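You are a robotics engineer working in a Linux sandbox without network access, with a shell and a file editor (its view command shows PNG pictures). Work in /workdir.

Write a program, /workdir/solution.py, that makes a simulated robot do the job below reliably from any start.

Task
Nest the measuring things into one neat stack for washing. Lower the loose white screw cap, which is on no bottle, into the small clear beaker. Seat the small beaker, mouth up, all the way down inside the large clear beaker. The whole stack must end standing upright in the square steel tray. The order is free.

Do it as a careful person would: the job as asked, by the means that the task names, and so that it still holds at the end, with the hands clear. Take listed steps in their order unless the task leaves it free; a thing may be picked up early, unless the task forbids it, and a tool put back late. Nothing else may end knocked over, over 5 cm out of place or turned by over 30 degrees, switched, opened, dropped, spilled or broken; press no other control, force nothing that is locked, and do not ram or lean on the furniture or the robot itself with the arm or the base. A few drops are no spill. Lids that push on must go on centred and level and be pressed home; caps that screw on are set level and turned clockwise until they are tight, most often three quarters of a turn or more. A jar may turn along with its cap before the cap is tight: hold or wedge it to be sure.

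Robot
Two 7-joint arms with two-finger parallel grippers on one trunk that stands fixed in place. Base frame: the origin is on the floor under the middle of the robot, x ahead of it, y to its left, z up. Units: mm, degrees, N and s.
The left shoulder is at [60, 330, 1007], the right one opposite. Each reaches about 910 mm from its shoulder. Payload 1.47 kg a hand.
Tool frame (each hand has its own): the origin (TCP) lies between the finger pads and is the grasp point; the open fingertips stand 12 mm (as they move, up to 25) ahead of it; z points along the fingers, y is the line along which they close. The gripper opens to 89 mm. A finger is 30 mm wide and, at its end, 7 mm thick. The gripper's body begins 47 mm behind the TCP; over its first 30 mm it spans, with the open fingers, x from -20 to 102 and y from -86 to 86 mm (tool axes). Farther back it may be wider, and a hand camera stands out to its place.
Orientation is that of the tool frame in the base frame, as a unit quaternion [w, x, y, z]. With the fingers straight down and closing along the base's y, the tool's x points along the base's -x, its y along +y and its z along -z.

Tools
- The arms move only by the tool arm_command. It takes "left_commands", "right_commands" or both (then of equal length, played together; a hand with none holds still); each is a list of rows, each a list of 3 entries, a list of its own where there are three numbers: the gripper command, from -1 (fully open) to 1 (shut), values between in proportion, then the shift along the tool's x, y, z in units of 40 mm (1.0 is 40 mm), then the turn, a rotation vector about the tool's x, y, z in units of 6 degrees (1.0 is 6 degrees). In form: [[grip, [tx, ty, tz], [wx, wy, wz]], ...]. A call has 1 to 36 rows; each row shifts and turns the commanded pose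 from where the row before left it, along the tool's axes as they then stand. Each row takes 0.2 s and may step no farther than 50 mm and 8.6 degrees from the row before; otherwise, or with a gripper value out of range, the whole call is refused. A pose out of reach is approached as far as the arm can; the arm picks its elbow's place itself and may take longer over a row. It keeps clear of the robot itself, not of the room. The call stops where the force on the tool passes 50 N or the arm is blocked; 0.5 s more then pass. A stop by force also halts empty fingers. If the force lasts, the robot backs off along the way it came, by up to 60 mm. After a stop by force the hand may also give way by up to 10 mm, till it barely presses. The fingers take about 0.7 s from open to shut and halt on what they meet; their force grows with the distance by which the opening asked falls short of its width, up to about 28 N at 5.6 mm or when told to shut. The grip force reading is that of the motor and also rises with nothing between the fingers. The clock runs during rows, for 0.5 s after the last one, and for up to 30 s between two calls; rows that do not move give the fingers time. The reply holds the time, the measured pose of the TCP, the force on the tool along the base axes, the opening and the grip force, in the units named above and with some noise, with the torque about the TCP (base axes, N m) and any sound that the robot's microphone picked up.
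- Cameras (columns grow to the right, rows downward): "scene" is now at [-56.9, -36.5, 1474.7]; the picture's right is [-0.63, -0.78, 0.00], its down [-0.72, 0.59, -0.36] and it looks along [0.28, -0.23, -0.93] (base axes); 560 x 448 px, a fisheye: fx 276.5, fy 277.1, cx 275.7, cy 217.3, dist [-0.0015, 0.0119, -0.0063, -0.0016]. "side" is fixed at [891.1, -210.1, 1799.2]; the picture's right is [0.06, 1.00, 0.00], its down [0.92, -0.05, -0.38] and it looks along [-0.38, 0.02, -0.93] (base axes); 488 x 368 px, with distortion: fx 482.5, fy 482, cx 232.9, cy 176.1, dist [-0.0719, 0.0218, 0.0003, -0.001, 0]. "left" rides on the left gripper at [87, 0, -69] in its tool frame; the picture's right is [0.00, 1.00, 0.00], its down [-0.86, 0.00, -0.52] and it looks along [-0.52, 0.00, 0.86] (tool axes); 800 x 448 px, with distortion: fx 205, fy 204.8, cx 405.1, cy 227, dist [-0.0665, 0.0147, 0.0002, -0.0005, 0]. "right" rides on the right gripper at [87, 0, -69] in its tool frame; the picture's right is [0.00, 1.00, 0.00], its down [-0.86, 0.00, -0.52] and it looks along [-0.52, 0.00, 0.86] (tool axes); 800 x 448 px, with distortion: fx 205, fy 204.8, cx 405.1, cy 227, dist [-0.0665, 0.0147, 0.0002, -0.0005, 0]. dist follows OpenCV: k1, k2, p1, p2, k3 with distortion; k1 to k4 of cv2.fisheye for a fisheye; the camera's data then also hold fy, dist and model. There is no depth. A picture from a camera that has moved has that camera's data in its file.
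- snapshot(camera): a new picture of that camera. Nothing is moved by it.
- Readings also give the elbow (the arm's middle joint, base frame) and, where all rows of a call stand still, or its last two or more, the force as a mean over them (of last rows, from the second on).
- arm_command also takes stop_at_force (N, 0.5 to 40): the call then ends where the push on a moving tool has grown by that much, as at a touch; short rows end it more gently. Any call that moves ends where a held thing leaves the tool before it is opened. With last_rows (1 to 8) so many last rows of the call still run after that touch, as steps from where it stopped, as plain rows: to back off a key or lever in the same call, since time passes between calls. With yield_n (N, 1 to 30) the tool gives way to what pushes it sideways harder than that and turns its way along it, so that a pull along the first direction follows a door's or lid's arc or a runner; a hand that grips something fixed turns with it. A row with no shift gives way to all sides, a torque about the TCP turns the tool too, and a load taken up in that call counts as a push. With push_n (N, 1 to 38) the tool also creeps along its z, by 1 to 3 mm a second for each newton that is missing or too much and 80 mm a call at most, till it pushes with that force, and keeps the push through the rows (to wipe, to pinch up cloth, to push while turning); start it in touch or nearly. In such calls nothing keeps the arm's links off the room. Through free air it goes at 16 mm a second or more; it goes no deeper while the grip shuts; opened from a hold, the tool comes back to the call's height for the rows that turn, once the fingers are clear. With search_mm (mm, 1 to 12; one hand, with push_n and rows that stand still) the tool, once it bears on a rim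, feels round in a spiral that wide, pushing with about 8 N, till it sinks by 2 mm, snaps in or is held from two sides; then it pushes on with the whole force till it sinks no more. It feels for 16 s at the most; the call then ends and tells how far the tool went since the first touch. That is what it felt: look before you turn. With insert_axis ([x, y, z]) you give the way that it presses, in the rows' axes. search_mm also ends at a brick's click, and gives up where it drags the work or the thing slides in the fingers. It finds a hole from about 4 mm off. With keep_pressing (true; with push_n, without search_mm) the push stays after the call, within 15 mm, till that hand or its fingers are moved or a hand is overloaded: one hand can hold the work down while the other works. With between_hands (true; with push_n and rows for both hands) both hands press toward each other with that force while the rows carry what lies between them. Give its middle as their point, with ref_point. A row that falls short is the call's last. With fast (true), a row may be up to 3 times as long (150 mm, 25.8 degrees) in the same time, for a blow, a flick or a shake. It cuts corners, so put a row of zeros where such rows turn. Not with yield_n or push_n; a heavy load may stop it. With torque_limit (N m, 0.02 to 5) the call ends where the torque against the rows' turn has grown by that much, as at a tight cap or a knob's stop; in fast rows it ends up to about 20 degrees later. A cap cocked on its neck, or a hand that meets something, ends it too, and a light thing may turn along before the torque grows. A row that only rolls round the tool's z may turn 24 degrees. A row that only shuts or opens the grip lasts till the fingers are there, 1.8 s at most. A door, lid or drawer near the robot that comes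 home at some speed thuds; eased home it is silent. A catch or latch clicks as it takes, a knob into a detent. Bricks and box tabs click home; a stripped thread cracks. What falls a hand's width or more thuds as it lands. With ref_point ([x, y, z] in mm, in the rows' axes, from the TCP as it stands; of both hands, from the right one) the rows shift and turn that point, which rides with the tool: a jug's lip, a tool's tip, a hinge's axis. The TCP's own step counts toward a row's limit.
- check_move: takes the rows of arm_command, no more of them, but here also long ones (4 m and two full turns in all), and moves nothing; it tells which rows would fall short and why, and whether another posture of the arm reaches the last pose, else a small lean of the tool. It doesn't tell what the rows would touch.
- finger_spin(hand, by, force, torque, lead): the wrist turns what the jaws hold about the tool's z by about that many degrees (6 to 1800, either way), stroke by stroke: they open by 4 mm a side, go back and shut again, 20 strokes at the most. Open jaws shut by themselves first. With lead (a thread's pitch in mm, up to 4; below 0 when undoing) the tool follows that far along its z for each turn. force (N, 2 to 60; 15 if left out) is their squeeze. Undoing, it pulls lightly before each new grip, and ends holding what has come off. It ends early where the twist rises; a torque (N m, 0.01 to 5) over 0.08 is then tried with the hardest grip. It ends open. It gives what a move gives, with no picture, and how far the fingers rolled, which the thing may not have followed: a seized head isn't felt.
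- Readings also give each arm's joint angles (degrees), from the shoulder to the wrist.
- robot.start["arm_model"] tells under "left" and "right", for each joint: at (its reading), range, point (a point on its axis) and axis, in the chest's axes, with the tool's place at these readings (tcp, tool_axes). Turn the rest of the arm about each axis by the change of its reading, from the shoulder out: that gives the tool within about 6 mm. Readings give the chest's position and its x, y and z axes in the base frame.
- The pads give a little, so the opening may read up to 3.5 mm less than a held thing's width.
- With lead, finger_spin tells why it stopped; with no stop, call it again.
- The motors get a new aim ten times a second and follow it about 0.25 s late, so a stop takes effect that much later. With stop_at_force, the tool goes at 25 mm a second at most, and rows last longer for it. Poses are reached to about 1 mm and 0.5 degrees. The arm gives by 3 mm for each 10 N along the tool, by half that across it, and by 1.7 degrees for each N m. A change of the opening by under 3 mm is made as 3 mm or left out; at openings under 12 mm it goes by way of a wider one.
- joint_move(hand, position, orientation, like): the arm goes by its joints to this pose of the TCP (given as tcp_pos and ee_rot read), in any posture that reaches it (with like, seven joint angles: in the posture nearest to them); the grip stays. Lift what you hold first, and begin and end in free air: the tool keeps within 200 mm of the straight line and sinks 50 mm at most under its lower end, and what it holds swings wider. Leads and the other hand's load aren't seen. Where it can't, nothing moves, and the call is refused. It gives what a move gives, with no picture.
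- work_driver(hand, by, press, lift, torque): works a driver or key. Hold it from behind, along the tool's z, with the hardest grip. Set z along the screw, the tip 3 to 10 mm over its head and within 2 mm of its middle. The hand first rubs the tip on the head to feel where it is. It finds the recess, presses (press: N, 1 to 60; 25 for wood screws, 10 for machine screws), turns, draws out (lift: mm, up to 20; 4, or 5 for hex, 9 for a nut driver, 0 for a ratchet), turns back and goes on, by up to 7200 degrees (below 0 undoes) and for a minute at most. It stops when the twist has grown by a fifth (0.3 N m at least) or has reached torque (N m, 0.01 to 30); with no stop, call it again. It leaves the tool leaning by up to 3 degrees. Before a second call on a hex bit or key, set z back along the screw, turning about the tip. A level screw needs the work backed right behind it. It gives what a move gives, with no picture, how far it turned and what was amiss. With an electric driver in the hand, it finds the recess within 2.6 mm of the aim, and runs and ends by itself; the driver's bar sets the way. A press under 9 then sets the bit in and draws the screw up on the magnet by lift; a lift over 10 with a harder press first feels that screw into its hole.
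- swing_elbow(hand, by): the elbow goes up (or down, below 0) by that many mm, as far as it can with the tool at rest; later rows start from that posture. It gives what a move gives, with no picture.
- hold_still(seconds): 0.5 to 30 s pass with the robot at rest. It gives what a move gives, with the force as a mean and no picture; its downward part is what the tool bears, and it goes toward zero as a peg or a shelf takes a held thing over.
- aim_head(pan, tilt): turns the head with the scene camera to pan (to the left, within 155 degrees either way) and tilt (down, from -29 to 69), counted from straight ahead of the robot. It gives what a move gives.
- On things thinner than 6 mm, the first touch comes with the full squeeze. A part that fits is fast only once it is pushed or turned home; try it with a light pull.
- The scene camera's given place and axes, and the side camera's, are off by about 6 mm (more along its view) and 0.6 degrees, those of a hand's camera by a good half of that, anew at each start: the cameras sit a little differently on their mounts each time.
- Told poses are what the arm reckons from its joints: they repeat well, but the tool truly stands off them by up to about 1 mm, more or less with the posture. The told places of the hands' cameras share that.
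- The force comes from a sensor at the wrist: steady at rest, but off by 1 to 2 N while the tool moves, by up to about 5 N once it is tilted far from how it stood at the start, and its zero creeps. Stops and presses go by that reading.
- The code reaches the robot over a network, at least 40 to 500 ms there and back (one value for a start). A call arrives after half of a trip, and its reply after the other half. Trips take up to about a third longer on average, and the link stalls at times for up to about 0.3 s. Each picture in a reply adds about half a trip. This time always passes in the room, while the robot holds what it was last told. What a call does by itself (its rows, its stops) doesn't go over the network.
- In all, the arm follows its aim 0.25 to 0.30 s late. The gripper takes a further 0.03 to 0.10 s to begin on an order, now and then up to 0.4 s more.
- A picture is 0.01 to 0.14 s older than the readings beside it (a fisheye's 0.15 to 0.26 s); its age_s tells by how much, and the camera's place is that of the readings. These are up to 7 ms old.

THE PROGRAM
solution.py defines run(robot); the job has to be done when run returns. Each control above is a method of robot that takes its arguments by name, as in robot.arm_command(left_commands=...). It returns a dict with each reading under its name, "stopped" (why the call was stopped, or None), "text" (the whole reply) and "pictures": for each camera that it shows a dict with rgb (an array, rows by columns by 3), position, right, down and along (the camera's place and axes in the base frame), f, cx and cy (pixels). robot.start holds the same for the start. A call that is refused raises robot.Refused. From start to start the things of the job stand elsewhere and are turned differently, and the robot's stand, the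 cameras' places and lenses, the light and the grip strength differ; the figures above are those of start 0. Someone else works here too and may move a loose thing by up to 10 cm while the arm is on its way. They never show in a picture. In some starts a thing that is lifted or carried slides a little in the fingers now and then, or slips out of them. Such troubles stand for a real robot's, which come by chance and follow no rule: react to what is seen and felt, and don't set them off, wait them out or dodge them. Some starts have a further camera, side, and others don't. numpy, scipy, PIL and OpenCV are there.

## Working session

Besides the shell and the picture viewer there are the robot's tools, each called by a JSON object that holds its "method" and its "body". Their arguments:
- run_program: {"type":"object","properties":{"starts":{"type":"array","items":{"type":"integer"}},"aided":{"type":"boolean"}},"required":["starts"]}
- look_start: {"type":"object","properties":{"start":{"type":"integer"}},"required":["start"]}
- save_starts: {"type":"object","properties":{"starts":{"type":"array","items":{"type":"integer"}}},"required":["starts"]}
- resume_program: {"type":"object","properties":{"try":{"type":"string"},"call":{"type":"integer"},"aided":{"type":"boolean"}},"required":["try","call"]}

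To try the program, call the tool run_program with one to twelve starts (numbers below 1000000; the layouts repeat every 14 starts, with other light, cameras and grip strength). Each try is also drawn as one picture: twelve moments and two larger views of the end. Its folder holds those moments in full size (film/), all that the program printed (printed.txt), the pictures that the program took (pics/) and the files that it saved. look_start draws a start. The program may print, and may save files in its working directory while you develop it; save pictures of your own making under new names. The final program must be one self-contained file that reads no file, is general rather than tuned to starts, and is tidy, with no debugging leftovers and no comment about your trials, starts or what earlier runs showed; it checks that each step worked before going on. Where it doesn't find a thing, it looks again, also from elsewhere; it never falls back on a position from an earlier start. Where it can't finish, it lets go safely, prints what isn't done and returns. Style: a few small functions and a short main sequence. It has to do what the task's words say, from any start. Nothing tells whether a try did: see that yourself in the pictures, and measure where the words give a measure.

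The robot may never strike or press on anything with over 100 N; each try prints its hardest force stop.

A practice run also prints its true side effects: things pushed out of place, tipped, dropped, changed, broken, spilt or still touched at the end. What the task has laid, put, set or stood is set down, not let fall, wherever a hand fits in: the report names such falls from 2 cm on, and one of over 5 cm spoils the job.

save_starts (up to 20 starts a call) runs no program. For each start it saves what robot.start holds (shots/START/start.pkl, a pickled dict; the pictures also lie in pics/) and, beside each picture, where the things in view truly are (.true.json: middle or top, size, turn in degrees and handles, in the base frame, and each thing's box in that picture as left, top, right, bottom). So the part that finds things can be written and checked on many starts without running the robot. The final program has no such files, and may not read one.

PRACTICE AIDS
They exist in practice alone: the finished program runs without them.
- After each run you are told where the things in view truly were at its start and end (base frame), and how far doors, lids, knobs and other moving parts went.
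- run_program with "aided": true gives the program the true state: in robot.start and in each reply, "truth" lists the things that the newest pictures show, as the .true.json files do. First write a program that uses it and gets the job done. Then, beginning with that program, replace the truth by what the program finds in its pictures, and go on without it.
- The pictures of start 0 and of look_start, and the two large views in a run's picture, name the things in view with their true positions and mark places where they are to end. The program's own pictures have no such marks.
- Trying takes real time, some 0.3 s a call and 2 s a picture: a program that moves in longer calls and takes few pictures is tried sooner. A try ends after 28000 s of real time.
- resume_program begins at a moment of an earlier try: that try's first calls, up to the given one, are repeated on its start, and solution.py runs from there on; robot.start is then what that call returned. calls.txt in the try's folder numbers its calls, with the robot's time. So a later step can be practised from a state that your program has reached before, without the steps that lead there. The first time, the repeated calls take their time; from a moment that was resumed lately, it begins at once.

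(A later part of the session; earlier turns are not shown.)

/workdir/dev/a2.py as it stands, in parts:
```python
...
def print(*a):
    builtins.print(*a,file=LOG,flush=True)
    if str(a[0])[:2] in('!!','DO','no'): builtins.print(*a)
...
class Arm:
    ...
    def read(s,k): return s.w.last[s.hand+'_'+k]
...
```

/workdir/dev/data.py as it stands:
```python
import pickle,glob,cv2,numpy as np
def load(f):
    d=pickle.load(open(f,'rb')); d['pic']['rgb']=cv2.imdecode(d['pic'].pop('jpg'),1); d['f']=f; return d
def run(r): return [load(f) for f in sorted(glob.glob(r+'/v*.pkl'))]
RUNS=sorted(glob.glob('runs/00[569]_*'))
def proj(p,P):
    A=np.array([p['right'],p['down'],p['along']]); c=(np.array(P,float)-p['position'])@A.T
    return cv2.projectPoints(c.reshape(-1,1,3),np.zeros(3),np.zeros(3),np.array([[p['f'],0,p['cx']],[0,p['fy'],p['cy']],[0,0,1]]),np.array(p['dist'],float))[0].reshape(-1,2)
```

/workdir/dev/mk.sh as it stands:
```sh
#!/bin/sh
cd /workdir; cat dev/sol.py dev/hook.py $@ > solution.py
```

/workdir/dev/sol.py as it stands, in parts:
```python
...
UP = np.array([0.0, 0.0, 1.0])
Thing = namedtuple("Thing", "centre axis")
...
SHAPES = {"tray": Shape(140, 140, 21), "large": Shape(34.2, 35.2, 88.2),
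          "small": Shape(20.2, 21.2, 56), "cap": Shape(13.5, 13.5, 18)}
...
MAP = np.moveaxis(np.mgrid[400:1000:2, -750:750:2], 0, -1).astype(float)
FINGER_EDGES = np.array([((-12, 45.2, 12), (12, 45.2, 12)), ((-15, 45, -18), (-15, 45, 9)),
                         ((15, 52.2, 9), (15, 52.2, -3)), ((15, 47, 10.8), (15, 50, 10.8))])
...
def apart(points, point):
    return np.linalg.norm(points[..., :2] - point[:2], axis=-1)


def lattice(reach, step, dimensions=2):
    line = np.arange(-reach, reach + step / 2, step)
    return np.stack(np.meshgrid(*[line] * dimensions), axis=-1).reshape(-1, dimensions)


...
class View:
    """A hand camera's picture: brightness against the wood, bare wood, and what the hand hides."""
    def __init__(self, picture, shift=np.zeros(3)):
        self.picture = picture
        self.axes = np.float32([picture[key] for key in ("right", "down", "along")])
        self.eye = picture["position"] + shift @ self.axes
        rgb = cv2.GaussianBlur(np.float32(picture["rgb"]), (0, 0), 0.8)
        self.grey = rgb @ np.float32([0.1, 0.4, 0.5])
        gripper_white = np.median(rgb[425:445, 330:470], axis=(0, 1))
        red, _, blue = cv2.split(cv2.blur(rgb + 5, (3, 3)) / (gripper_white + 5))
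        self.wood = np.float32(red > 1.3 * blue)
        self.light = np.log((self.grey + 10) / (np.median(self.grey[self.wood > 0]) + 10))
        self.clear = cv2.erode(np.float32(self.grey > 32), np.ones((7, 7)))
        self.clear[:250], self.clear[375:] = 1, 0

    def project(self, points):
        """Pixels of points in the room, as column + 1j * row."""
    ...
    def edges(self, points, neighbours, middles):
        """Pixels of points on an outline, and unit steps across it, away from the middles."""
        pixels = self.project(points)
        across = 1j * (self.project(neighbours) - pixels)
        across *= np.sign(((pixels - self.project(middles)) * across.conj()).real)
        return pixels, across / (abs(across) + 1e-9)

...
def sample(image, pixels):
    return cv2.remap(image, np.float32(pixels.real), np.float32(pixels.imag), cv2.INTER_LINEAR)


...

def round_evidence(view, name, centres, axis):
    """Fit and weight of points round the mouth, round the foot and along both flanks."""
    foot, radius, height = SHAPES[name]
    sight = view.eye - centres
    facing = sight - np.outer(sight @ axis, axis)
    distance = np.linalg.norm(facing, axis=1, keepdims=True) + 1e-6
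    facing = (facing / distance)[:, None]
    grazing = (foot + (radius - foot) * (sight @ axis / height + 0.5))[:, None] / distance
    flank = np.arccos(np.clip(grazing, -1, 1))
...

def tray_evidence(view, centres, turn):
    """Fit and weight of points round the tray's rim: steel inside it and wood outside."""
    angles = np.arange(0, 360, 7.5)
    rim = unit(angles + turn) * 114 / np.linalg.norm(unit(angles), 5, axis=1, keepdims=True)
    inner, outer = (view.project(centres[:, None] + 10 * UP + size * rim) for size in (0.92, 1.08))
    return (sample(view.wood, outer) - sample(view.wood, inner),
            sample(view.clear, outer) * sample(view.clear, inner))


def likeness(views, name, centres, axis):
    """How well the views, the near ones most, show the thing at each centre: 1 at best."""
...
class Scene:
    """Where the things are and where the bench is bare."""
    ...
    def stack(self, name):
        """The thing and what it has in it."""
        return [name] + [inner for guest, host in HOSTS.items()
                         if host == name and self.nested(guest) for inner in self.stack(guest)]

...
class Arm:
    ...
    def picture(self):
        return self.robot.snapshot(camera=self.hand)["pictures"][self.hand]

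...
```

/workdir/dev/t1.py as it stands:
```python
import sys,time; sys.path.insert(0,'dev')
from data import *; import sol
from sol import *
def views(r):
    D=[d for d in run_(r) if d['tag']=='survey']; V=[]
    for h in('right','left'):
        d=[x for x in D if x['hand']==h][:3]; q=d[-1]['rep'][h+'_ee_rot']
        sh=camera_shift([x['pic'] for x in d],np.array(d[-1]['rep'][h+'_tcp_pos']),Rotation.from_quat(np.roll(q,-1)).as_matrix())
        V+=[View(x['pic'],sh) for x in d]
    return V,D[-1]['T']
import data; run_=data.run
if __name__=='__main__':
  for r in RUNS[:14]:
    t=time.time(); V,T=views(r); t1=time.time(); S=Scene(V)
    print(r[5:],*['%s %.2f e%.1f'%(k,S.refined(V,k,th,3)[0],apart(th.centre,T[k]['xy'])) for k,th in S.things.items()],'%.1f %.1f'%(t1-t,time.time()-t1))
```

View /workdir/runs/010_start0/film.png

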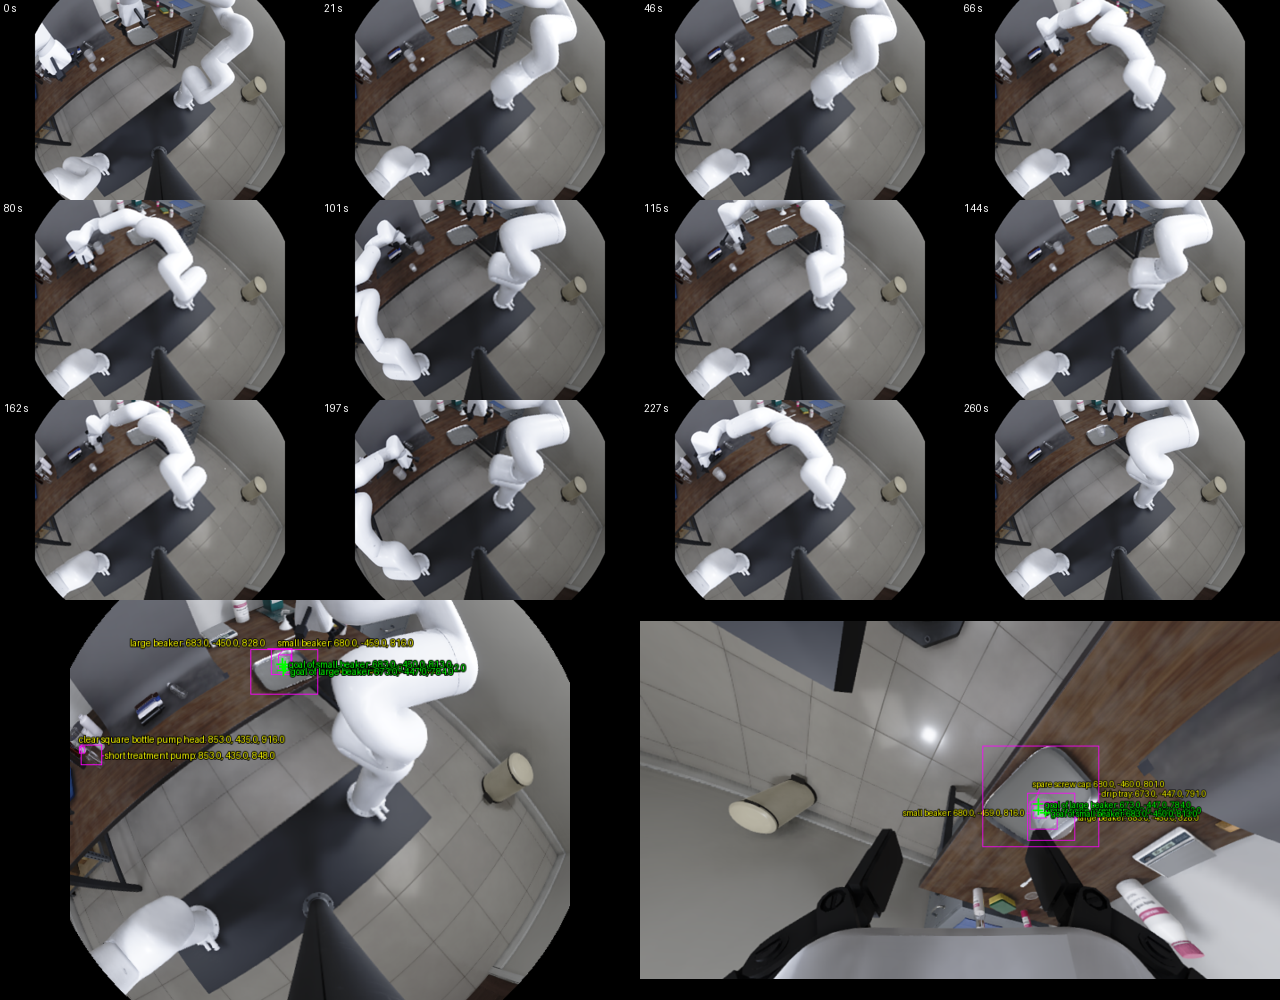

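{"method": "run_program", "body": {"starts": [15,16,18,19,20,21], "aided": true}}

```text
start 15: the program ran to its end; ended at 127 s after 73 calls; force stops 0; side effects: none; picture: runs/011_start15/film.png
truly, at the start (base frame, mm): spare screw cap middle [743.0, 274.0, 789.0], turned -37.0 degrees; beaker small top [547.0, 150.0, 784.0], turned -121.0 degrees; small beaker middle [547.0, 150.0, 808.0], turned -121.0 degrees; beaker top [662.0, 19.0, 784.0], turned 74.0 degrees; large beaker middle [662.0, 19.0, 824.0], turned 74.0 degrees; drip tray top [653.0, -241.0, 784.0], turned -155.0 degrees; drip tray middle [653.0, -241.0, 791.0], turned -155.0 degrees
truly, at the end (base frame, mm): spare screw cap middle [659.0, -249.0, 801.0], turned -82.0 degrees; beaker small top [658.0, -248.0, 792.0], turned -148.0 degrees; small beaker middle [658.0, -248.0, 816.0], turned -148.0 degrees; beaker top [658.0, -239.0, 788.0], turned 59.0 degrees; large beaker middle [658.0, -239.0, 828.0], turned 59.0 degrees; drip tray top [653.0, -241.0, 784.0], turned -155.0 degrees; drip tray middle [653.0, -241.0, 791.0], turned -155.0 degrees; overcap middle [803.0, 535.0, 914.0], turned -78.0 degrees; clear square bottle pump head middle [803.0, 535.0, 916.0], slid to -0.0 (shut 0.0, open 5.0); short treatment pump middle [803.0, 535.0, 848.0], turned -78.0 degrees; stirring paddle middle [745.0, -560.0, 784.0], turned -87.0 degrees; square bottle middle [803.0, 535.0, 838.0], turned -78.0 degrees; treatment pump middle [700.0, -750.0, 853.0], turned -90.0 degrees
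truly, parts that move: clear lotion sample bottle pump head slides from 0 (shut) to 5 (open) mm: -0 at the start, -0 to -0 on the way, -0 at the end; clear square bottle pump head slides from 0 (shut) to 5 (open) mm: -0 at the start, -0 to -0 on the way, -0 at the end; clear round bottle pump head slides from 0 (shut) to 5 (open) mm: -0 at the start, -0 to -0 on the way, -0 at the end; scale tare key slides from 0 (shut) to 2 (open) mm: -0 at the start, -0 to -0 on the way, -0 at the end

start 16: the program ran to its end; ended at 126 s after 72 calls; force stops 0; side effects: none; picture: runs/011_start16/film.png
truly, at the start (base frame, mm): spare screw cap middle [725.0, 505.0, 789.0], turned 27.0 degrees; beaker small top [544.0, 369.0, 784.0], turned 19.0 degrees; small beaker middle [544.0, 369.0, 808.0], turned 19.0 degrees; beaker top [648.0, -4.0, 784.0], turned -129.0 degrees; large beaker middle [648.0, -4.0, 824.0], turned -129.0 degrees; drip tray top [639.0, -195.0, 784.0], turned 89.0 degrees
truly, at the end (base frame, mm): spare screw cap middle [642.0, -204.0, 801.0], turned -29.0 degrees; beaker small top [640.0, -202.0, 792.0], turned -30.0 degrees; small beaker middle [640.0, -202.0, 816.0], turned -30.0 degrees; beaker top [640.0, -195.0, 788.0], turned -142.0 degrees; large beaker middle [640.0, -195.0, 828.0], turned -142.0 degrees; drip tray top [639.0, -195.0, 784.0], turned 89.0 degrees; overcap middle [803.0, 485.0, 914.0], turned -78.0 degrees; clear square bottle pump head middle [803.0, 485.0, 916.0], slid to -0.0 (shut 0.0, open 5.0); short treatment pump middle [803.0, 485.0, 848.0], turned -78.0 degrees; drip tray middle [639.0, -195.0, 791.0], turned 89.0 degrees; square bottle middle [803.0, 485.0, 838.0], turned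 -78.0 degrees; stirring paddle middle [786.0, -508.0, 784.0], turned -87.0 degrees
truly, parts that move: clear square bottle pump head slides from 0 (shut) to 5 (open) mm: -0 at the start, -0 to -0 on the way, -0 at the end; clear round bottle pump head slides from 0 (shut) to 5 (open) mm: -0 at the start, -0 to -0 on the way, -0 at the end; brown slim bottle pump head slides from 0 (shut) to 5 (open) mm: -0 at the start, -0 to -0 on the way, -0 at the end; first spare pump head slides from 0 (shut) to 5 (open) mm: -0 at the start, -0 to -0 on the way, -0 at the end

start 18: the program ran to its end; ended at 268 s after 103 calls; force stops 0; side effects: none; picture: runs/011_start18/film.png
truly, at the start (base frame, mm): spare screw cap middle [579.0, 157.0, 789.0], turned -46.0 degrees; beaker small top [633.0, 378.0, 784.0], turned -34.0 degrees; small beaker middle [633.0, 378.0, 808.0], turned -34.0 degrees; beaker top [613.0, 279.0, 784.0], turned -79.0 degrees; large beaker middle [613.0, 279.0, 824.0], turned -79.0 degrees; drip tray top [612.0, -206.0, 784.0], turned -79.0 degrees
truly, at the end (base frame, mm): spare screw cap middle [620.0, -217.0, 801.0], turned -70.0 degrees; beaker small top [619.0, -219.0, 792.0], turned -87.0 degrees; small beaker middle [619.0, -219.0, 816.0], turned -87.0 degrees; beaker top [619.0, -209.0, 788.0], turned -120.0 degrees; large beaker middle [619.0, -209.0, 828.0], turned -120.0 degrees; drip tray top [612.0, -206.0, 784.0], turned -79.0 degrees; overcap middle [803.0, 435.0, 914.0], turned -78.0 degrees; clear square bottle pump head middle [803.0, 435.0, 916.0], slid to -0.0 (shut 0.0, open 5.0); drip tray middle [612.0, -206.0, 791.0], turned -79.0 degrees; short treatment pump middle [803.0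, 435.0, 848.0], turned -78.0 degrees; square bottle middle [803.0, 435.0, 838.0], turned -78.0 degrees; stirring paddle middle [785.0, -507.0, 784.0], turned -87.0 degrees
truly, parts that move: clear square bottle pump head slides from 0 (shut) to 5 (open) mm: -0 at the start, -0 to -0 on the way, -0 at the end; clear round bottle pump head slides from 0 (shut) to 5 (open) mm: -0 at the start, -0 to -0 on the way, -0 at the end; brown slim bottle pump head slides from 0 (shut) to 5 (open) mm: -0 at the start, -0 to -0 on the way, -0 at the end; clear lotion sample bottle pump head slides from 0 (shut) to 5 (open) mm: -0 at the start, -0 to -0 on the way, -0 at the end; first spare pump head slides from 0 (shut) to 5 (open) mm: -0 at the start, -0 to -0 on the way, -0 at the end
Trouble: the left hand did not get where it was sent.

start 19: the program ran to its end; ended at 170 s after 72 calls; force stops 0; side effects: none; picture: runs/011_start19/film.png
truly, at the start (base frame, mm): spare screw cap middle [645.0, 414.0, 789.0], turned -128.0 degrees; beaker small top [528.0, 70.0, 784.0], turned 71.0 degrees; small beaker middle [528.0, 70.0, 808.0], turned 71.0 degrees; beaker top [672.0, 317.0, 784.0], turned -141.0 degrees; large beaker middle [672.0, 317.0, 824.0], turned -141.0 degrees; drip tray top [620.0, -138.0, 784.0], turned -57.0 degrees; drip tray middle [620.0, -138.0, 791.0], turned -57.0 degrees
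truly, at the end (base frame, mm): spare screw cap middle [618.0, -147.0, 801.0], turned -61.0 degrees; beaker small top [618.0, -145.0, 792.0], turned 56.0 degrees; small beaker middle [618.0, -145.0, 816.0], turned 56.0 degrees; beaker top [617.0, -136.0, 788.0], turned -179.0 degrees; large beaker middle [617.0, -136.0, 828.0], turned -179.0 degrees; drip tray top [620.0, -138.0, 784.0], turned -57.0 degrees; clear square bottle pump head middle [803.0, 485.0, 916.0], slid to -0.0 (shut 0.0, open 5.0); short treatment pump middle [803.0, 485.0, 848.0], turned -78.0 degrees; square bottle middle [803.0, 485.0, 838.0], turned -78.0 degrees; drip tray middle [620.0, -138.0, 791.0], turned -57.0 degrees; stirring paddle middle [785.0, -525.0, 784.0], turned -87.0 degrees
truly, parts that move: clear square bottle pump head slides from 0 (shut) to 5 (open) mm: -0 at the start, -0 to -0 on the way, -0 at the end; clear round bottle pump head slides from 0 (shut) to 5 (open) mm: -0 at the start, -0 to -0 on the way, -0 at the end; brown slim bottle pump head slides from 0 (shut) to 5 (open) mm: -0 at the start, -0 to -0 on the way, -0 at the end

start 20: the program ran to its end; ended at 165 s after 89 calls; force stops 0; side effects: none; picture: runs/011_start20/film.png
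truly, at the start (base frame, mm): spare screw cap middle [674.0, 403.0, 789.0], turned 5.0 degrees; beaker small top [591.0, 241.0, 784.0], turned 102.0 degrees; small beaker middle [591.0, 241.0, 808.0], turned 102.0 degrees; beaker top [719.0, -8.0, 784.0], turned -95.0 degrees; large beaker middle [719.0, -8.0, 824.0], turned -95.0 degrees; drip tray top [646.0, -271.0, 784.0], turned 91.0 degrees
truly, at the end (base frame, mm): spare screw cap middle [652.0, -282.0, 801.0], turned -57.0 degrees; beaker small top [651.0, -282.0, 792.0], turned 54.0 degrees; small beaker middle [651.0, -282.0, 816.0], turned 54.0 degrees; beaker top [652.0, -275.0, 788.0], turned -117.0 degrees; large beaker middle [652.0, -275.0, 828.0], turned -117.0 degrees; drip tray top [646.0, -271.0, 784.0], turned 91.0 degrees; drip tray middle [646.0, -271.0, 791.0], turned 91.0 degrees; overcap middle [803.0, 435.0, 914.0], turned -78.0 degrees; clear square bottle pump head middle [803.0, 435.0, 916.0], slid to -0.0 (shut 0.0, open 5.0); short treatment pump middle [803.0, 435.0, 848.0], turned -78.0 degrees; square bottle middle [803.0, 435.0, 838.0], turned -78.0 degrees
truly, parts that move: clear square bottle pump head slides from 0 (shut) to 5 (open) mm: -0 at the start, -0 to -0 on the way, -0 at the end; clear round bottle pump head slides from 0 (shut) to 5 (open) mm: -0 at the start, -0 to -0 on the way, -0 at the end; first spare pump head slides from 0 (shut) to 5 (open) mm: -0 at the start, -0 to -0 on the way, -0 at the end

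start 21: the program ran to its end; ended at 157 s after 87 calls; force stops 0; side effects: none; picture: runs/011_start21/film.png
truly, at the start (base frame, mm): spare screw cap middle [664.0, 324.0, 789.0], turned 22.0 degrees; beaker small top [617.0, -61.0, 784.0], turned 49.0 degrees; small beaker middle [617.0, -61.0, 808.0], turned 49.0 degrees; beaker top [703.0, 29.0, 784.0], turned -74.0 degrees; large beaker middle [703.0, 29.0, 824.0], turned -74.0 degrees; drip tray top [622.0, -319.0, 784.0], turned 10.0 degrees
truly, at the end (base frame, mm): spare screw cap middle [620.0, -326.0, 801.0], turned -19.0 degrees; beaker small top [620.0, -324.0, 792.0], turned 28.0 degrees; small beaker middle [620.0, -324.0, 816.0], turned 28.0 degrees; beaker top [627.0, -318.0, 788.0], turned -107.0 degrees; large beaker middle [627.0, -318.0, 828.0], turned -107.0 degrees; drip tray top [622.0, -319.0, 784.0], turned 10.0 degrees; drip tray middle [622.0, -319.0, 791.0], turned 10.0 degrees; overcap middle [803.0, 435.0, 914.0], turned -78.0 degrees; clear square bottle pump head middle [803.0, 435.0, 916.0], slid to -0.0 (shut 0.0, open 5.0); short treatment pump middle [803.0, 435.0, 848.0], turned -78.0 degrees; square bottle middle [803.0, 435.0, 838.0], turned -78.0 degrees
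truly, parts that move: clear square bottle pump head slides from 0 (shut) to 5 (open) mm: -0 at the start, -0 to -0 on the way, -0 at the end; clear round bottle pump head slides from 0 (shut) to 5 (open) mm: -0 at the start, -0 to -0 on the way, -0 at the end; brown slim bottle pump head slides from 0 (shut) to 5 (open) mm: -0 at the start, -0 to -0 on the way, -0 at the end
```

```bash
cd /workdir
cat > dev/sum.py <<'E'
import sys,glob,re,numpy as np
from collections import defaultdict
S=defaultdict(list)
for f in sorted(sum((glob.glob('runs/%s*/log.txt'%p) for p in sys.argv[1:]),[])):
    line=f.split('/')[1]+': '; cur=None; n=0; q=[]
    for l in open(f):
        w=l.split()
        if w[0]=='==': cur=w[2]+'>'+w[3]; n=0; line+='%s(%s %s t%s) '%(cur,w[4][0],w[6],w[-1][:-3])
        elif w[0]=='!!': line+='!!'+' '.join(w[2:])+'!! '
        elif w[0] in('FIT','FIND'):
            m=re.search(r'err \[(.*?)\]',l); e=np.hypot(*map(float,m.group(1).split())) if m else np.nan; n+=1
            S[(w[0],cur if w[0]=='FIT' else '',n if w[0]=='FIT' else 0,w[2])].append((float(w[1]),e))
    print(line)
for k in sorted(S):
    a=np.array(S[k]); print(*k,len(a),'score',np.sort(a[:,0])[:3],'med %.2f'%np.median(a[:,0]),'err',np.round(np.sort(a[:,1])[::-1][:3],1))
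E
python dev/sum.py 011; grep -B7 '!!' runs/011_start18/log.txt | cut -c1-220
```

```text
011_start15: cap>small(l 16.0 t10) small>large(l 0.0 t0) large>tray(r 10.0 t10) 
011_start16: cap>small(l 10.0 t10) small>large(l 0.0 t0) large>tray(r 0.0 t0) 
011_start18: cap>small(l 1.2 t0) small>large(l 0.6 t0) large>tray(l 20.0 t20) !!the left hand did not get where it was sent!! !!the small beaker was not found!! 
011_start19: cap>small(l 8.0 t0) small>large(l 0.0 t0) large>tray(l 20.6 t20) 
011_start20: cap>small(l 0.4 t0) large>None(r 22.4 t20) small>large(l 0.0 t0) large>tray(r 0.0 t0) 
011_start21: cap>small(l 0.0 t0) large>None(l 12.4 t10) small>large(r 0.0 t0) large>tray(r 0.0 t0) 
FIND  0 cap 7 score [0.59 0.69 0.79] med 0.79 err [4.2 4.1 3.1]
FIND  0 large 8 score [0.55 0.6  0.63] med 0.65 err [3.3 2.3 2.2]
FIND  0 small 8 score [0.44 0.48 0.59] med 0.71 err [399.2   3.6   2. ]
FIND  0 tray 8 score [0.59 0.65 0.66] med 0.69 err [6.3 4.7 4.5]
FIT cap>small 1 cap 6 score [0.77 0.81 0.83] med 0.84 err [2.  1.9 1.7]
FIT cap>small 2 small 6 score [0.77 0.78 0.78] med 0.79 err [1.2 1.1 1. ]
FIT cap>small 3 small 6 score [0.78 0.78 0.78] med 0.79 err [1.5 1.3 1.2]
FIT cap>small 4 cap 6 score [1.   1.01 1.03] med 1.04 err [2.1 2.1 1.9]
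FIT large>None 1 large 2 score [0.86 0.87] med 0.86 err [1.8 0.9]
FIT large>None 2 large 2 score [0.71 0.76] med 0.73 err [0.9 0.3]
FIT large>tray 1 large 6 score [0.78 0.81 0.81] med 0.81 err [1.9 1.8 1.6]
FIT large>tray 2 tray 6 score [0.41 0.48 0.56] med 0.56 err [10.7  6.8  5. ]
FIT large>tray 3 tray 5 score [0.59 0.67 0.75] med 0.75 err [7.7 5.6 5.3]
FIT large>tray 4 large 5 score [0.7  0.74 0.83] med 0.83 err [2.1 1.2 1.1]
FIT large>tray 5 small 5 score [0.55 0.61 0.61] med 0.61 err [10.5  9.5  7.6]
FIT large>tray 6 cap 5 score [0.46 0.47 0.48] med 0.48 err [4.6 3.1 2.5]
FIT small>large 1 small 6 score [0.79 0.79 0.79] med 0.80 err [2.1 1.4 1.2]
FIT small>large 2 large 6 score [0.72 0.77 0.79] med 0.80 err [1.2 1.2 1.2]
FIT small>large 3 large 6 score [0.72 0.74 0.77] med 0.77 err [2.8 1.6 1.4]
FIT small>large 4 small 6 score [0.82 0.83 0.86] med 0.86 err [2.5 2.1 2. ]
FIT small>large 5 cap 6 score [0.55 0.57 0.62] med 0.62 err [11.1  2.1  2.1]
  pic 14 {'cap': ([617.0, -209.0], 837.0, 1), 'small': ([616.0, -211.0], 853.0, 1), 'large': ([616.0, -201.0], 865.0, 1), 'tray': ([612.0, -206.0], 791.0, 0)}
  FIT 0.56 tray [ 621.2 -211.5  790.5] ax up err [ 9.2 -5.5] dz -0 tilt 0
    left [620.8, -211.3, 893.8, -44.0, 19.9] w 69.5 F [0.0, 0.1, 0.4] q [38, 58, 14, 50, -14, 54, 5] t 136.2 
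    left [621.3, -211.1, 858.1, -43.4, 20.0] w 69.5 F [-0.2, -0.1, 1.2] q [37, 59, 13, 53, -14, 49, 6] t 139.4 stopped in row 11 (left hand): the force on the tool changed by as much as was asked; the commanded 
    left [621.3, -211.1, 858.0, -43.4, 20.0] w 88.9 F [-0.2, 0.2, 0.8] q [37, 59, 13, 53, -14, 49, 6] t 140.7 
    left [620.8, -211.7, 948.4, -43.5, 19.8] w 88.9 F [-0.1, 0.3, 0.5] q [39, 58, 13, 40, -13, 64, 5] t 142.8 
    left [591.0, -182.4, 949.8, -93.7, 13.2] w 88.9 F [0.2, 0.1, 0.8] q [36, 64, 22, 25, -10, 83, -49] t 145.3 
!! SURPRISE the left hand did not get where it was sent
--
    left [530.2, 132.7, 1008.5, -179.9, -0.0] w 88.9 F [-0.1, 0.1, 0.7] q [5, 7, 19, 102, -2, 71, -155] t 171.2 
  pic 19 {'cap': ([620.0, -217.0], 801.0, 0), 'small': ([619.0, -219.0], 816.0, 0), 'large': ([619.0, -209.0], 828.0, 0), 'tray': ([612.0, -206.0], 791.0, 0)}
    left [589.9, 98.7, 980.2, -90.0, 0.0] w 88.9 F [-0.2, 0.1, 0.6] q [14, 21, 11, 88, -4, 72, -64] t 176.0 
  pic 20 {'cap': ([620.0, -217.0], 801.0, 0), 'small': ([619.0, -219.0], 816.0, 0), 'large': ([619.0, -209.0], 828.0, 0), 'tray': ([612.0, -206.0], 791.0, 0)}
  FIND 0.59 tray [ 615.5 -203.5  790.5] ax up err [3.5 2.5] dz -0 tilt 0
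  FIND 0.55 large [ 619.2 -207.8  828.1] ax up err [0.2 1.2] dz 0 tilt 0
  FIND 0.44 small [ 888.8 -513.2  801.2] ax [-0.73  0.69  0.  ] err [ 269.8 -294.2] dz -15 tilt 0
!! SURPRISE the small beaker was not found
```

```bash
cd /workdir && cat > dev/t2.py <<'E'
from t1 import *
def raw(V,k,c,z,reach=13):
    P=np.insert(c+lattice(reach,1.5),2,z,1); s=likeness(V,k,P,UP); return s.max(),P[s.argmax()]
A=[];B=[]
for r in RUNS[:14]:
    V,T=views(r); A.append(raw(V,'small',T['large']['xy'],812)[0]); B.append(raw(V,'cap',T['small']['xy'],793,6)[0])
print('empty large',np.round(A,2)); print('empty small',np.round(B,2))
D=run_('runs/011_start18'); V=[View(d['pic'],d['shift']) for d in D[14:]]; T=D[-1]['T']
for vv in(V[:6],V,*[[v] for v in V]): print(len(vv),[(k,round(float(raw(vv,k,T['large']['xy'],T[k]['z'])[0]),2)) for k in('large','small','cap')])
ims=[]
for r in sorted(glob.glob('runs/01[01]_*')):
    d=run_(r)[-1]; v=View(d['pic'],d['shift']); T=d['T']; u=v.project(np.r_[T['large']['xy'],828]); x,y=int(u.real),int(u.imag)
    if 70<x<730 and 70<y<378: ims.append(cv2.resize(d['pic']['rgb'][y-70:y+70,x-70:x+70,::-1],None,fx=2.5,fy=2.5,interpolation=cv2.INTER_CUBIC))
ims+=[ims[0]*0]*(8-len(ims)); cv2.imwrite('/tmp/m.png',np.vstack([np.hstack(ims[:4]),np.hstack(ims[4:])]))
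E
python dev/t2.py
```

```text
empty large [0.27 0.28 0.3  0.34 0.32 0.28 0.27 0.31 0.32 0.32 0.32 0.3  0.32 0.3 ]
empty small [0.13 0.14 0.25 0.24 0.26 0.25 0.16 0.44 0.24 0.09 0.28 0.13 0.43 0.16]
6 [('large', 0.33), ('small', 0.24), ('cap', 0.3)]
12 [('large', 0.38), ('small', 0.29), ('cap', 0.36)]
1 [('large', 0.5), ('small', 0.35), ('cap', 0.23)]
1 [('large', 0.49), ('small', 0.32), ('cap', 0.29)]
1 [('large', 0.14), ('small', 0.16), ('cap', 0.3)]
1 [('large', 0.0), ('small', 0.0), ('cap', 0.0)]
1 [('large', 0.4), ('small', 0.19), ('cap', 0.16)]
1 [('large', 0.0), ('small', 0.0), ('cap', 0.0)]
1 [('large', 0.34), ('small', 0.28), ('cap', 0.26)]
1 [('large', 0.59), ('small', 0.55), ('cap', 0.53)]
1 [('large', 0.0), ('small', 0.0), ('cap', 0.0)]
1 [('large', 0.49), ('small', 0.3), ('cap', 0.2)]
1 [('large', 0.07), ('small', 0.11), ('cap', 0.0)]
1 [('large', 0.0), ('small', 0.0), ('cap', 0.0)]
```

View /tmp/m.png

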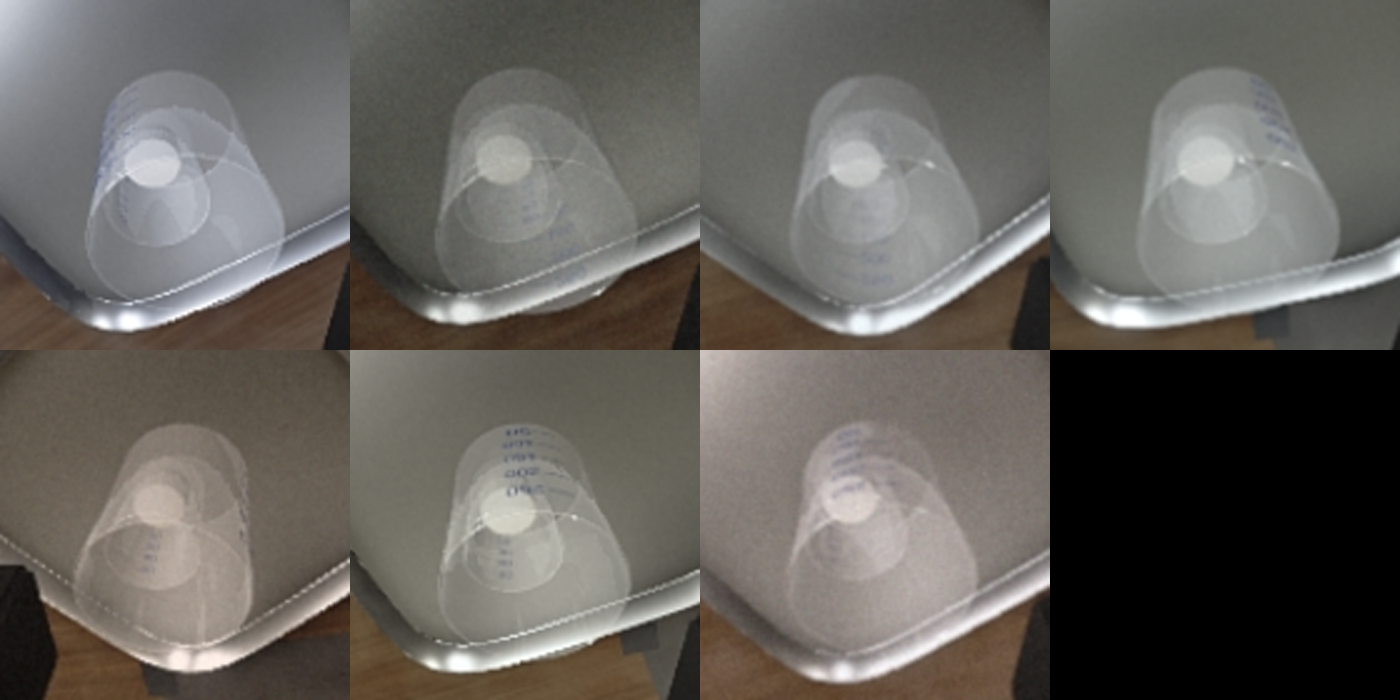

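```bash
cd /workdir && python - <<'E'
s=open('dev/sol.py').read()
a=s.index('def round_evidence'); b=s.index('def tray_evidence')
s=s[:a]+'''def outline(view, name, centres, axis):
    """Outline pixels of a round thing at each centre, steps outward, and which face the camera."""
    foot, radius, height = SHAPES[name]
    sight = view.eye - centres
    facing = sight - np.outer(sight @ axis, axis)
    distance = np.linalg.norm(facing, axis=1, keepdims=True) + 1e-6
    spokes = np.stack([facing, np.cross(axis, facing)], axis=1) / distance[:, None]
    grazing = (foot + (radius - foot) * (sight @ axis / height + 0.5))[:, None] / distance
    flank = np.arccos(np.clip(grazing, -1, 1))
    angle = np.where(PART < 2, np.radians(15 * np.arange(len(PART))), flank * (5 - 2 * PART))

    def points(angle, level):
        angle, level = np.float32(angle), level[:, None]
        spoke = np.stack([np.cos(angle), np.sin(angle)], axis=-1) @ np.float32(spokes)
        return centres[:, None] + (level - 0.5) * height * axis + (foot + (radius - foot) * level) * spoke

    onward = points(angle + 0.02 * (PART < 2), LEVEL + 0.02 * (PART >= 2))
    middles = centres[:, None] + (LEVEL[:, None] - 0.5) * height * axis
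    in_front = np.where(PART < 2, (PART == 0) | (np.cos(angle) > grazing), abs(grazing) < 0.9)
    return *view.edges(points(angle, LEVEL), onward, middles), in_front


def round_evidence(view, name, centres, axis):
    """Fit and weight of outline points: all is brighter inside, but a beaker's lip is a bright line."""
    pixels, out, in_front = outline(view, name, centres, axis)
    inner, middle, outer = (sample(view.light, pixels + step * out) for step in (-2, 0, 2))
    clear = sample(view.clear, pixels)
    if name == "cap":
        top = sample(view.light, view.project(centres[:, None] + SHAPES[name].height / 2 * axis))
        return np.tanh((inner - outer) / K[2]) * np.clip((top - 0.6) / 0.3, 0, 1), clear * in_front
    contrast = np.where(PART == 0, (middle - (inner + outer) / 2) / K[1], (inner - outer) / K[0])
    return np.tanh(contrast), clear * (in_front | (PART == 1))


def discount(view, name, thing):
    """Keep the lines of a beaker that has been found from being taken for those of another thing."""
    pixels = outline(view, name, thing.centre[None], thing.axis)[0][0]
    lines = [np.int32(np.c_[pixels.real, pixels.imag][PART == part].round()) for part in range(4)]
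    cv2.polylines(view.clear, lines, True, 0, 4)


'''+s[b:]
s=s.replace('''FINGER_EDGES =''','''# An outline's points lie round the mouth, round the foot and up two flanks, at these levels.
PART = np.repeat([0, 1, 2, 3], [24, 24, 6, 6])
LEVEL = np.r_[np.ones(24), np.zeros(24), np.tile(np.linspace(0.1, 0.9, 6), 2)]
K = [0.15, 0.04, 0.3]
FINGER_EDGES =''')
open('dev/sol.py','w').write(s)
E
cat > dev/t2.py <<'E'
from t1 import *
import copy
def raw(V,k,c,z,reach=13):
    P=np.insert(c+lattice(reach,1.5),2,z,1); s=likeness(V,k,P,UP); return s.max(),Thing(P[s.argmax()],UP)
def chain(V,T,zs=None):
    V=copy.deepcopy(V); o=[]
    for k in('large','small','cap'):
        s,th=raw(V,k,T[k]['xy'],T[k]['z'],4); o.append(s)
        if k!='cap':
            for v in V: discount(v,k,th)
    return o,V
SV=[views(r) for r in RUNS[:14]]
AFT=[run_(r)[-1] for r in sorted(glob.glob('runs/01[01]_*')) if '18' not in r]; AFT=[([View(d['pic'],d['shift'])],d['T']) for d in AFT]
D=run_('runs/011_start18'); N=[View(d['pic'],d['shift']) for d in D[14:]],D[-1]['T']
f=lambda a:np.round(np.sort(a),2)
for K in([.15,.04,.3],[.08,.025,.15],[.05,.015,.1]):
    sol.K[:]=K; print(K); A=[];B=[];TR=[];F=[]
    for i,(V,T) in enumerate(SV):
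        o,W=chain(V,T); TR.append(o); A.append(raw(W,'small',T['large']['xy'],812)[0]); B.append(raw(W,'cap',T['small']['xy'],793,6)[0])
        if i%2: continue
        S=Scene.__new__(Scene); S.things={}; fr=np.ceil(T['tray']['xy'][0]*0+{0:550,2:500,4:500,6:500,8:500,10:500,12:550}[i]); sp=MAP[::2,::2].reshape(-1,2); sp=sp[(sp[:,0]>fr+150)&(sp[:,0]<fr+380)&(abs(sp[:,1])<650)]
        F.append([max(likeness(W,k,np.insert(c,2,T[k]['z'],1),UP).max() for c in np.array_split(sp[apart(sp,T[k]['xy'])>25],6)) for k in('large','small','cap')])
    print(' true min',np.min(TR,0).round(2),'false max',np.max(F,0).round(2),'empty large',f(A)[-3:],'empty small',f(B)[-3:])
    a=np.array([chain(*x)[0] for x in AFT]); print(' after in tray min',a.min(0).round(2),'med',np.median(a,0).round(2),'survey in tray',np.round(chain(N[0][:6],N[1])[0],2),np.round(chain(*N)[0],2))
E
time python dev/t2.py
```

```text
[0.15, 0.04, 0.3]
 true min [0.57 0.65 0.6 ] false max [0.28 0.36 0.46] empty large [0.25 0.27 0.32] empty small [0.21 0.35 0.36]
 after in tray min [0.44 0.26 0.22] med [0.51 0.34 0.24] survey in tray [0.33 0.22 0.23] [0.38 0.3  0.3 ]
[0.08, 0.025, 0.15]
 true min [0.57 0.68 0.63] false max [0.31 0.37 0.52] empty large [0.32 0.35 0.4 ] empty small [0.29 0.47 0.5 ]
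 after in tray min [0.55 0.39 0.36] med [0.59 0.5  0.41] survey in tray [0.38 0.32 0.37] [0.44 0.38 0.44]
[0.05, 0.015, 0.1]
 true min [0.57 0.68 0.64] false max [0.38 0.43 0.53] empty large [0.37 0.4  0.45] empty small [0.34 0.53 0.58]
 after in tray min [0.6  0.5  0.46] med [0.65 0.63 0.54] survey in tray [0.41 0.38 0.44] [0.46 0.43 0.52]
real	1m43.691s
user	1m44.103s
sys	0m3.928s
```

```bash
cd /workdir && python - <<'E'
s=open('dev/sol.py').read()
s=s.replace('''        self.clear[:250], self.clear[375:] = 1, 0
''','''        self.clear[:250], self.clear[375:] = 1, 0
        self.unclaimed = np.ones_like(self.clear)
''')
s=s.replace("cv2.polylines(view.clear, lines, True, 0, 4)","cv2.polylines(view.unclaimed, lines, True, 0, K[3])")
s=s.replace("    clear = sample(view.clear, pixels)\n","    clear, unclaimed = sample(view.clear, pixels), sample(view.unclaimed, pixels)\n")
s=s.replace("return np.tanh((inner - outer) / K[2]) * np.clip","return unclaimed * np.tanh((inner - outer) / K[2]) * np.clip")
s=s.replace("return np.tanh(contrast), clear","return unclaimed * np.tanh(contrast), clear")
s=s.replace("K = [0.15, 0.04, 0.3]","K = [0.15, 0.04, 0.3, 4]")
open('dev/sol.py','w').write(s)
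s=open('dev/t2.py').read()
s=s.replace("([.15,.04,.3],[.08,.025,.15],[.05,.015,.1])","([.08,.025,.2,3],[.08,.025,.2,5])").replace("if i%2: continue","if i: continue")
open('dev/t2.py','w').write(s)
E
time python dev/t2.py; cat > /tmp/a.py <<'E'
import sys; sys.path.insert(0,'dev')
from t1 import *
ims=[]
for r in ('runs/006_start6','runs/006_start9'):
    V,T=views(r); c=np.r_[T['small']['xy'],808]
    for v in V:
        u=v.project(c); x,y=int(u.real),int(u.imag)
        im=cv2.copyMakeBorder(v.picture['rgb'],400,400,400,400,0); x=np.clip(x,-300,1100);y=np.clip(y,-300,700)
        im=cv2.resize(im[y+350:y+450,x+350:x+450,::-1],None,fx=2.5,fy=2.5); s=likeness([v],'cap',np.insert(c[:2]+lattice(6,1.5),2,793,1),UP).max()
        cv2.putText(im,'%.2f L%.2f'%(s,sample(v.light,v.project(c[None,None]-6*UP))[0,0]),(5,20),0,.6,(0,255,255),1); ims.append(im)
cv2.imwrite('/tmp/m.png',np.vstack([np.hstack(ims[:6]),np.hstack(ims[6:])]))
E
python /tmp/a.py
```

```text
[0.08, 0.025, 0.2, 3]
 true min [0.57 0.62 0.62] false max [0.31 0.37 0.49] empty large [0.27 0.3  0.34] empty small [0.18 0.28 0.29]
 after in tray min [0.55 0.28 0.19] med [0.59 0.36 0.22] survey in tray [0.38 0.24 0.18] [0.44 0.28 0.21]
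[0.08, 0.025, 0.2, 5]
 true min [0.57 0.59 0.62] false max [0.31 0.37 0.48] empty large [0.23 0.26 0.3 ] empty small [0.12 0.18 0.19]
 after in tray min [0.55 0.23 0.14] med [0.59 0.31 0.18] survey in tray [0.38 0.22 0.15] [0.44 0.24 0.17]
real	0m23.422s
user	0m21.549s
sys	0m2.186s
```

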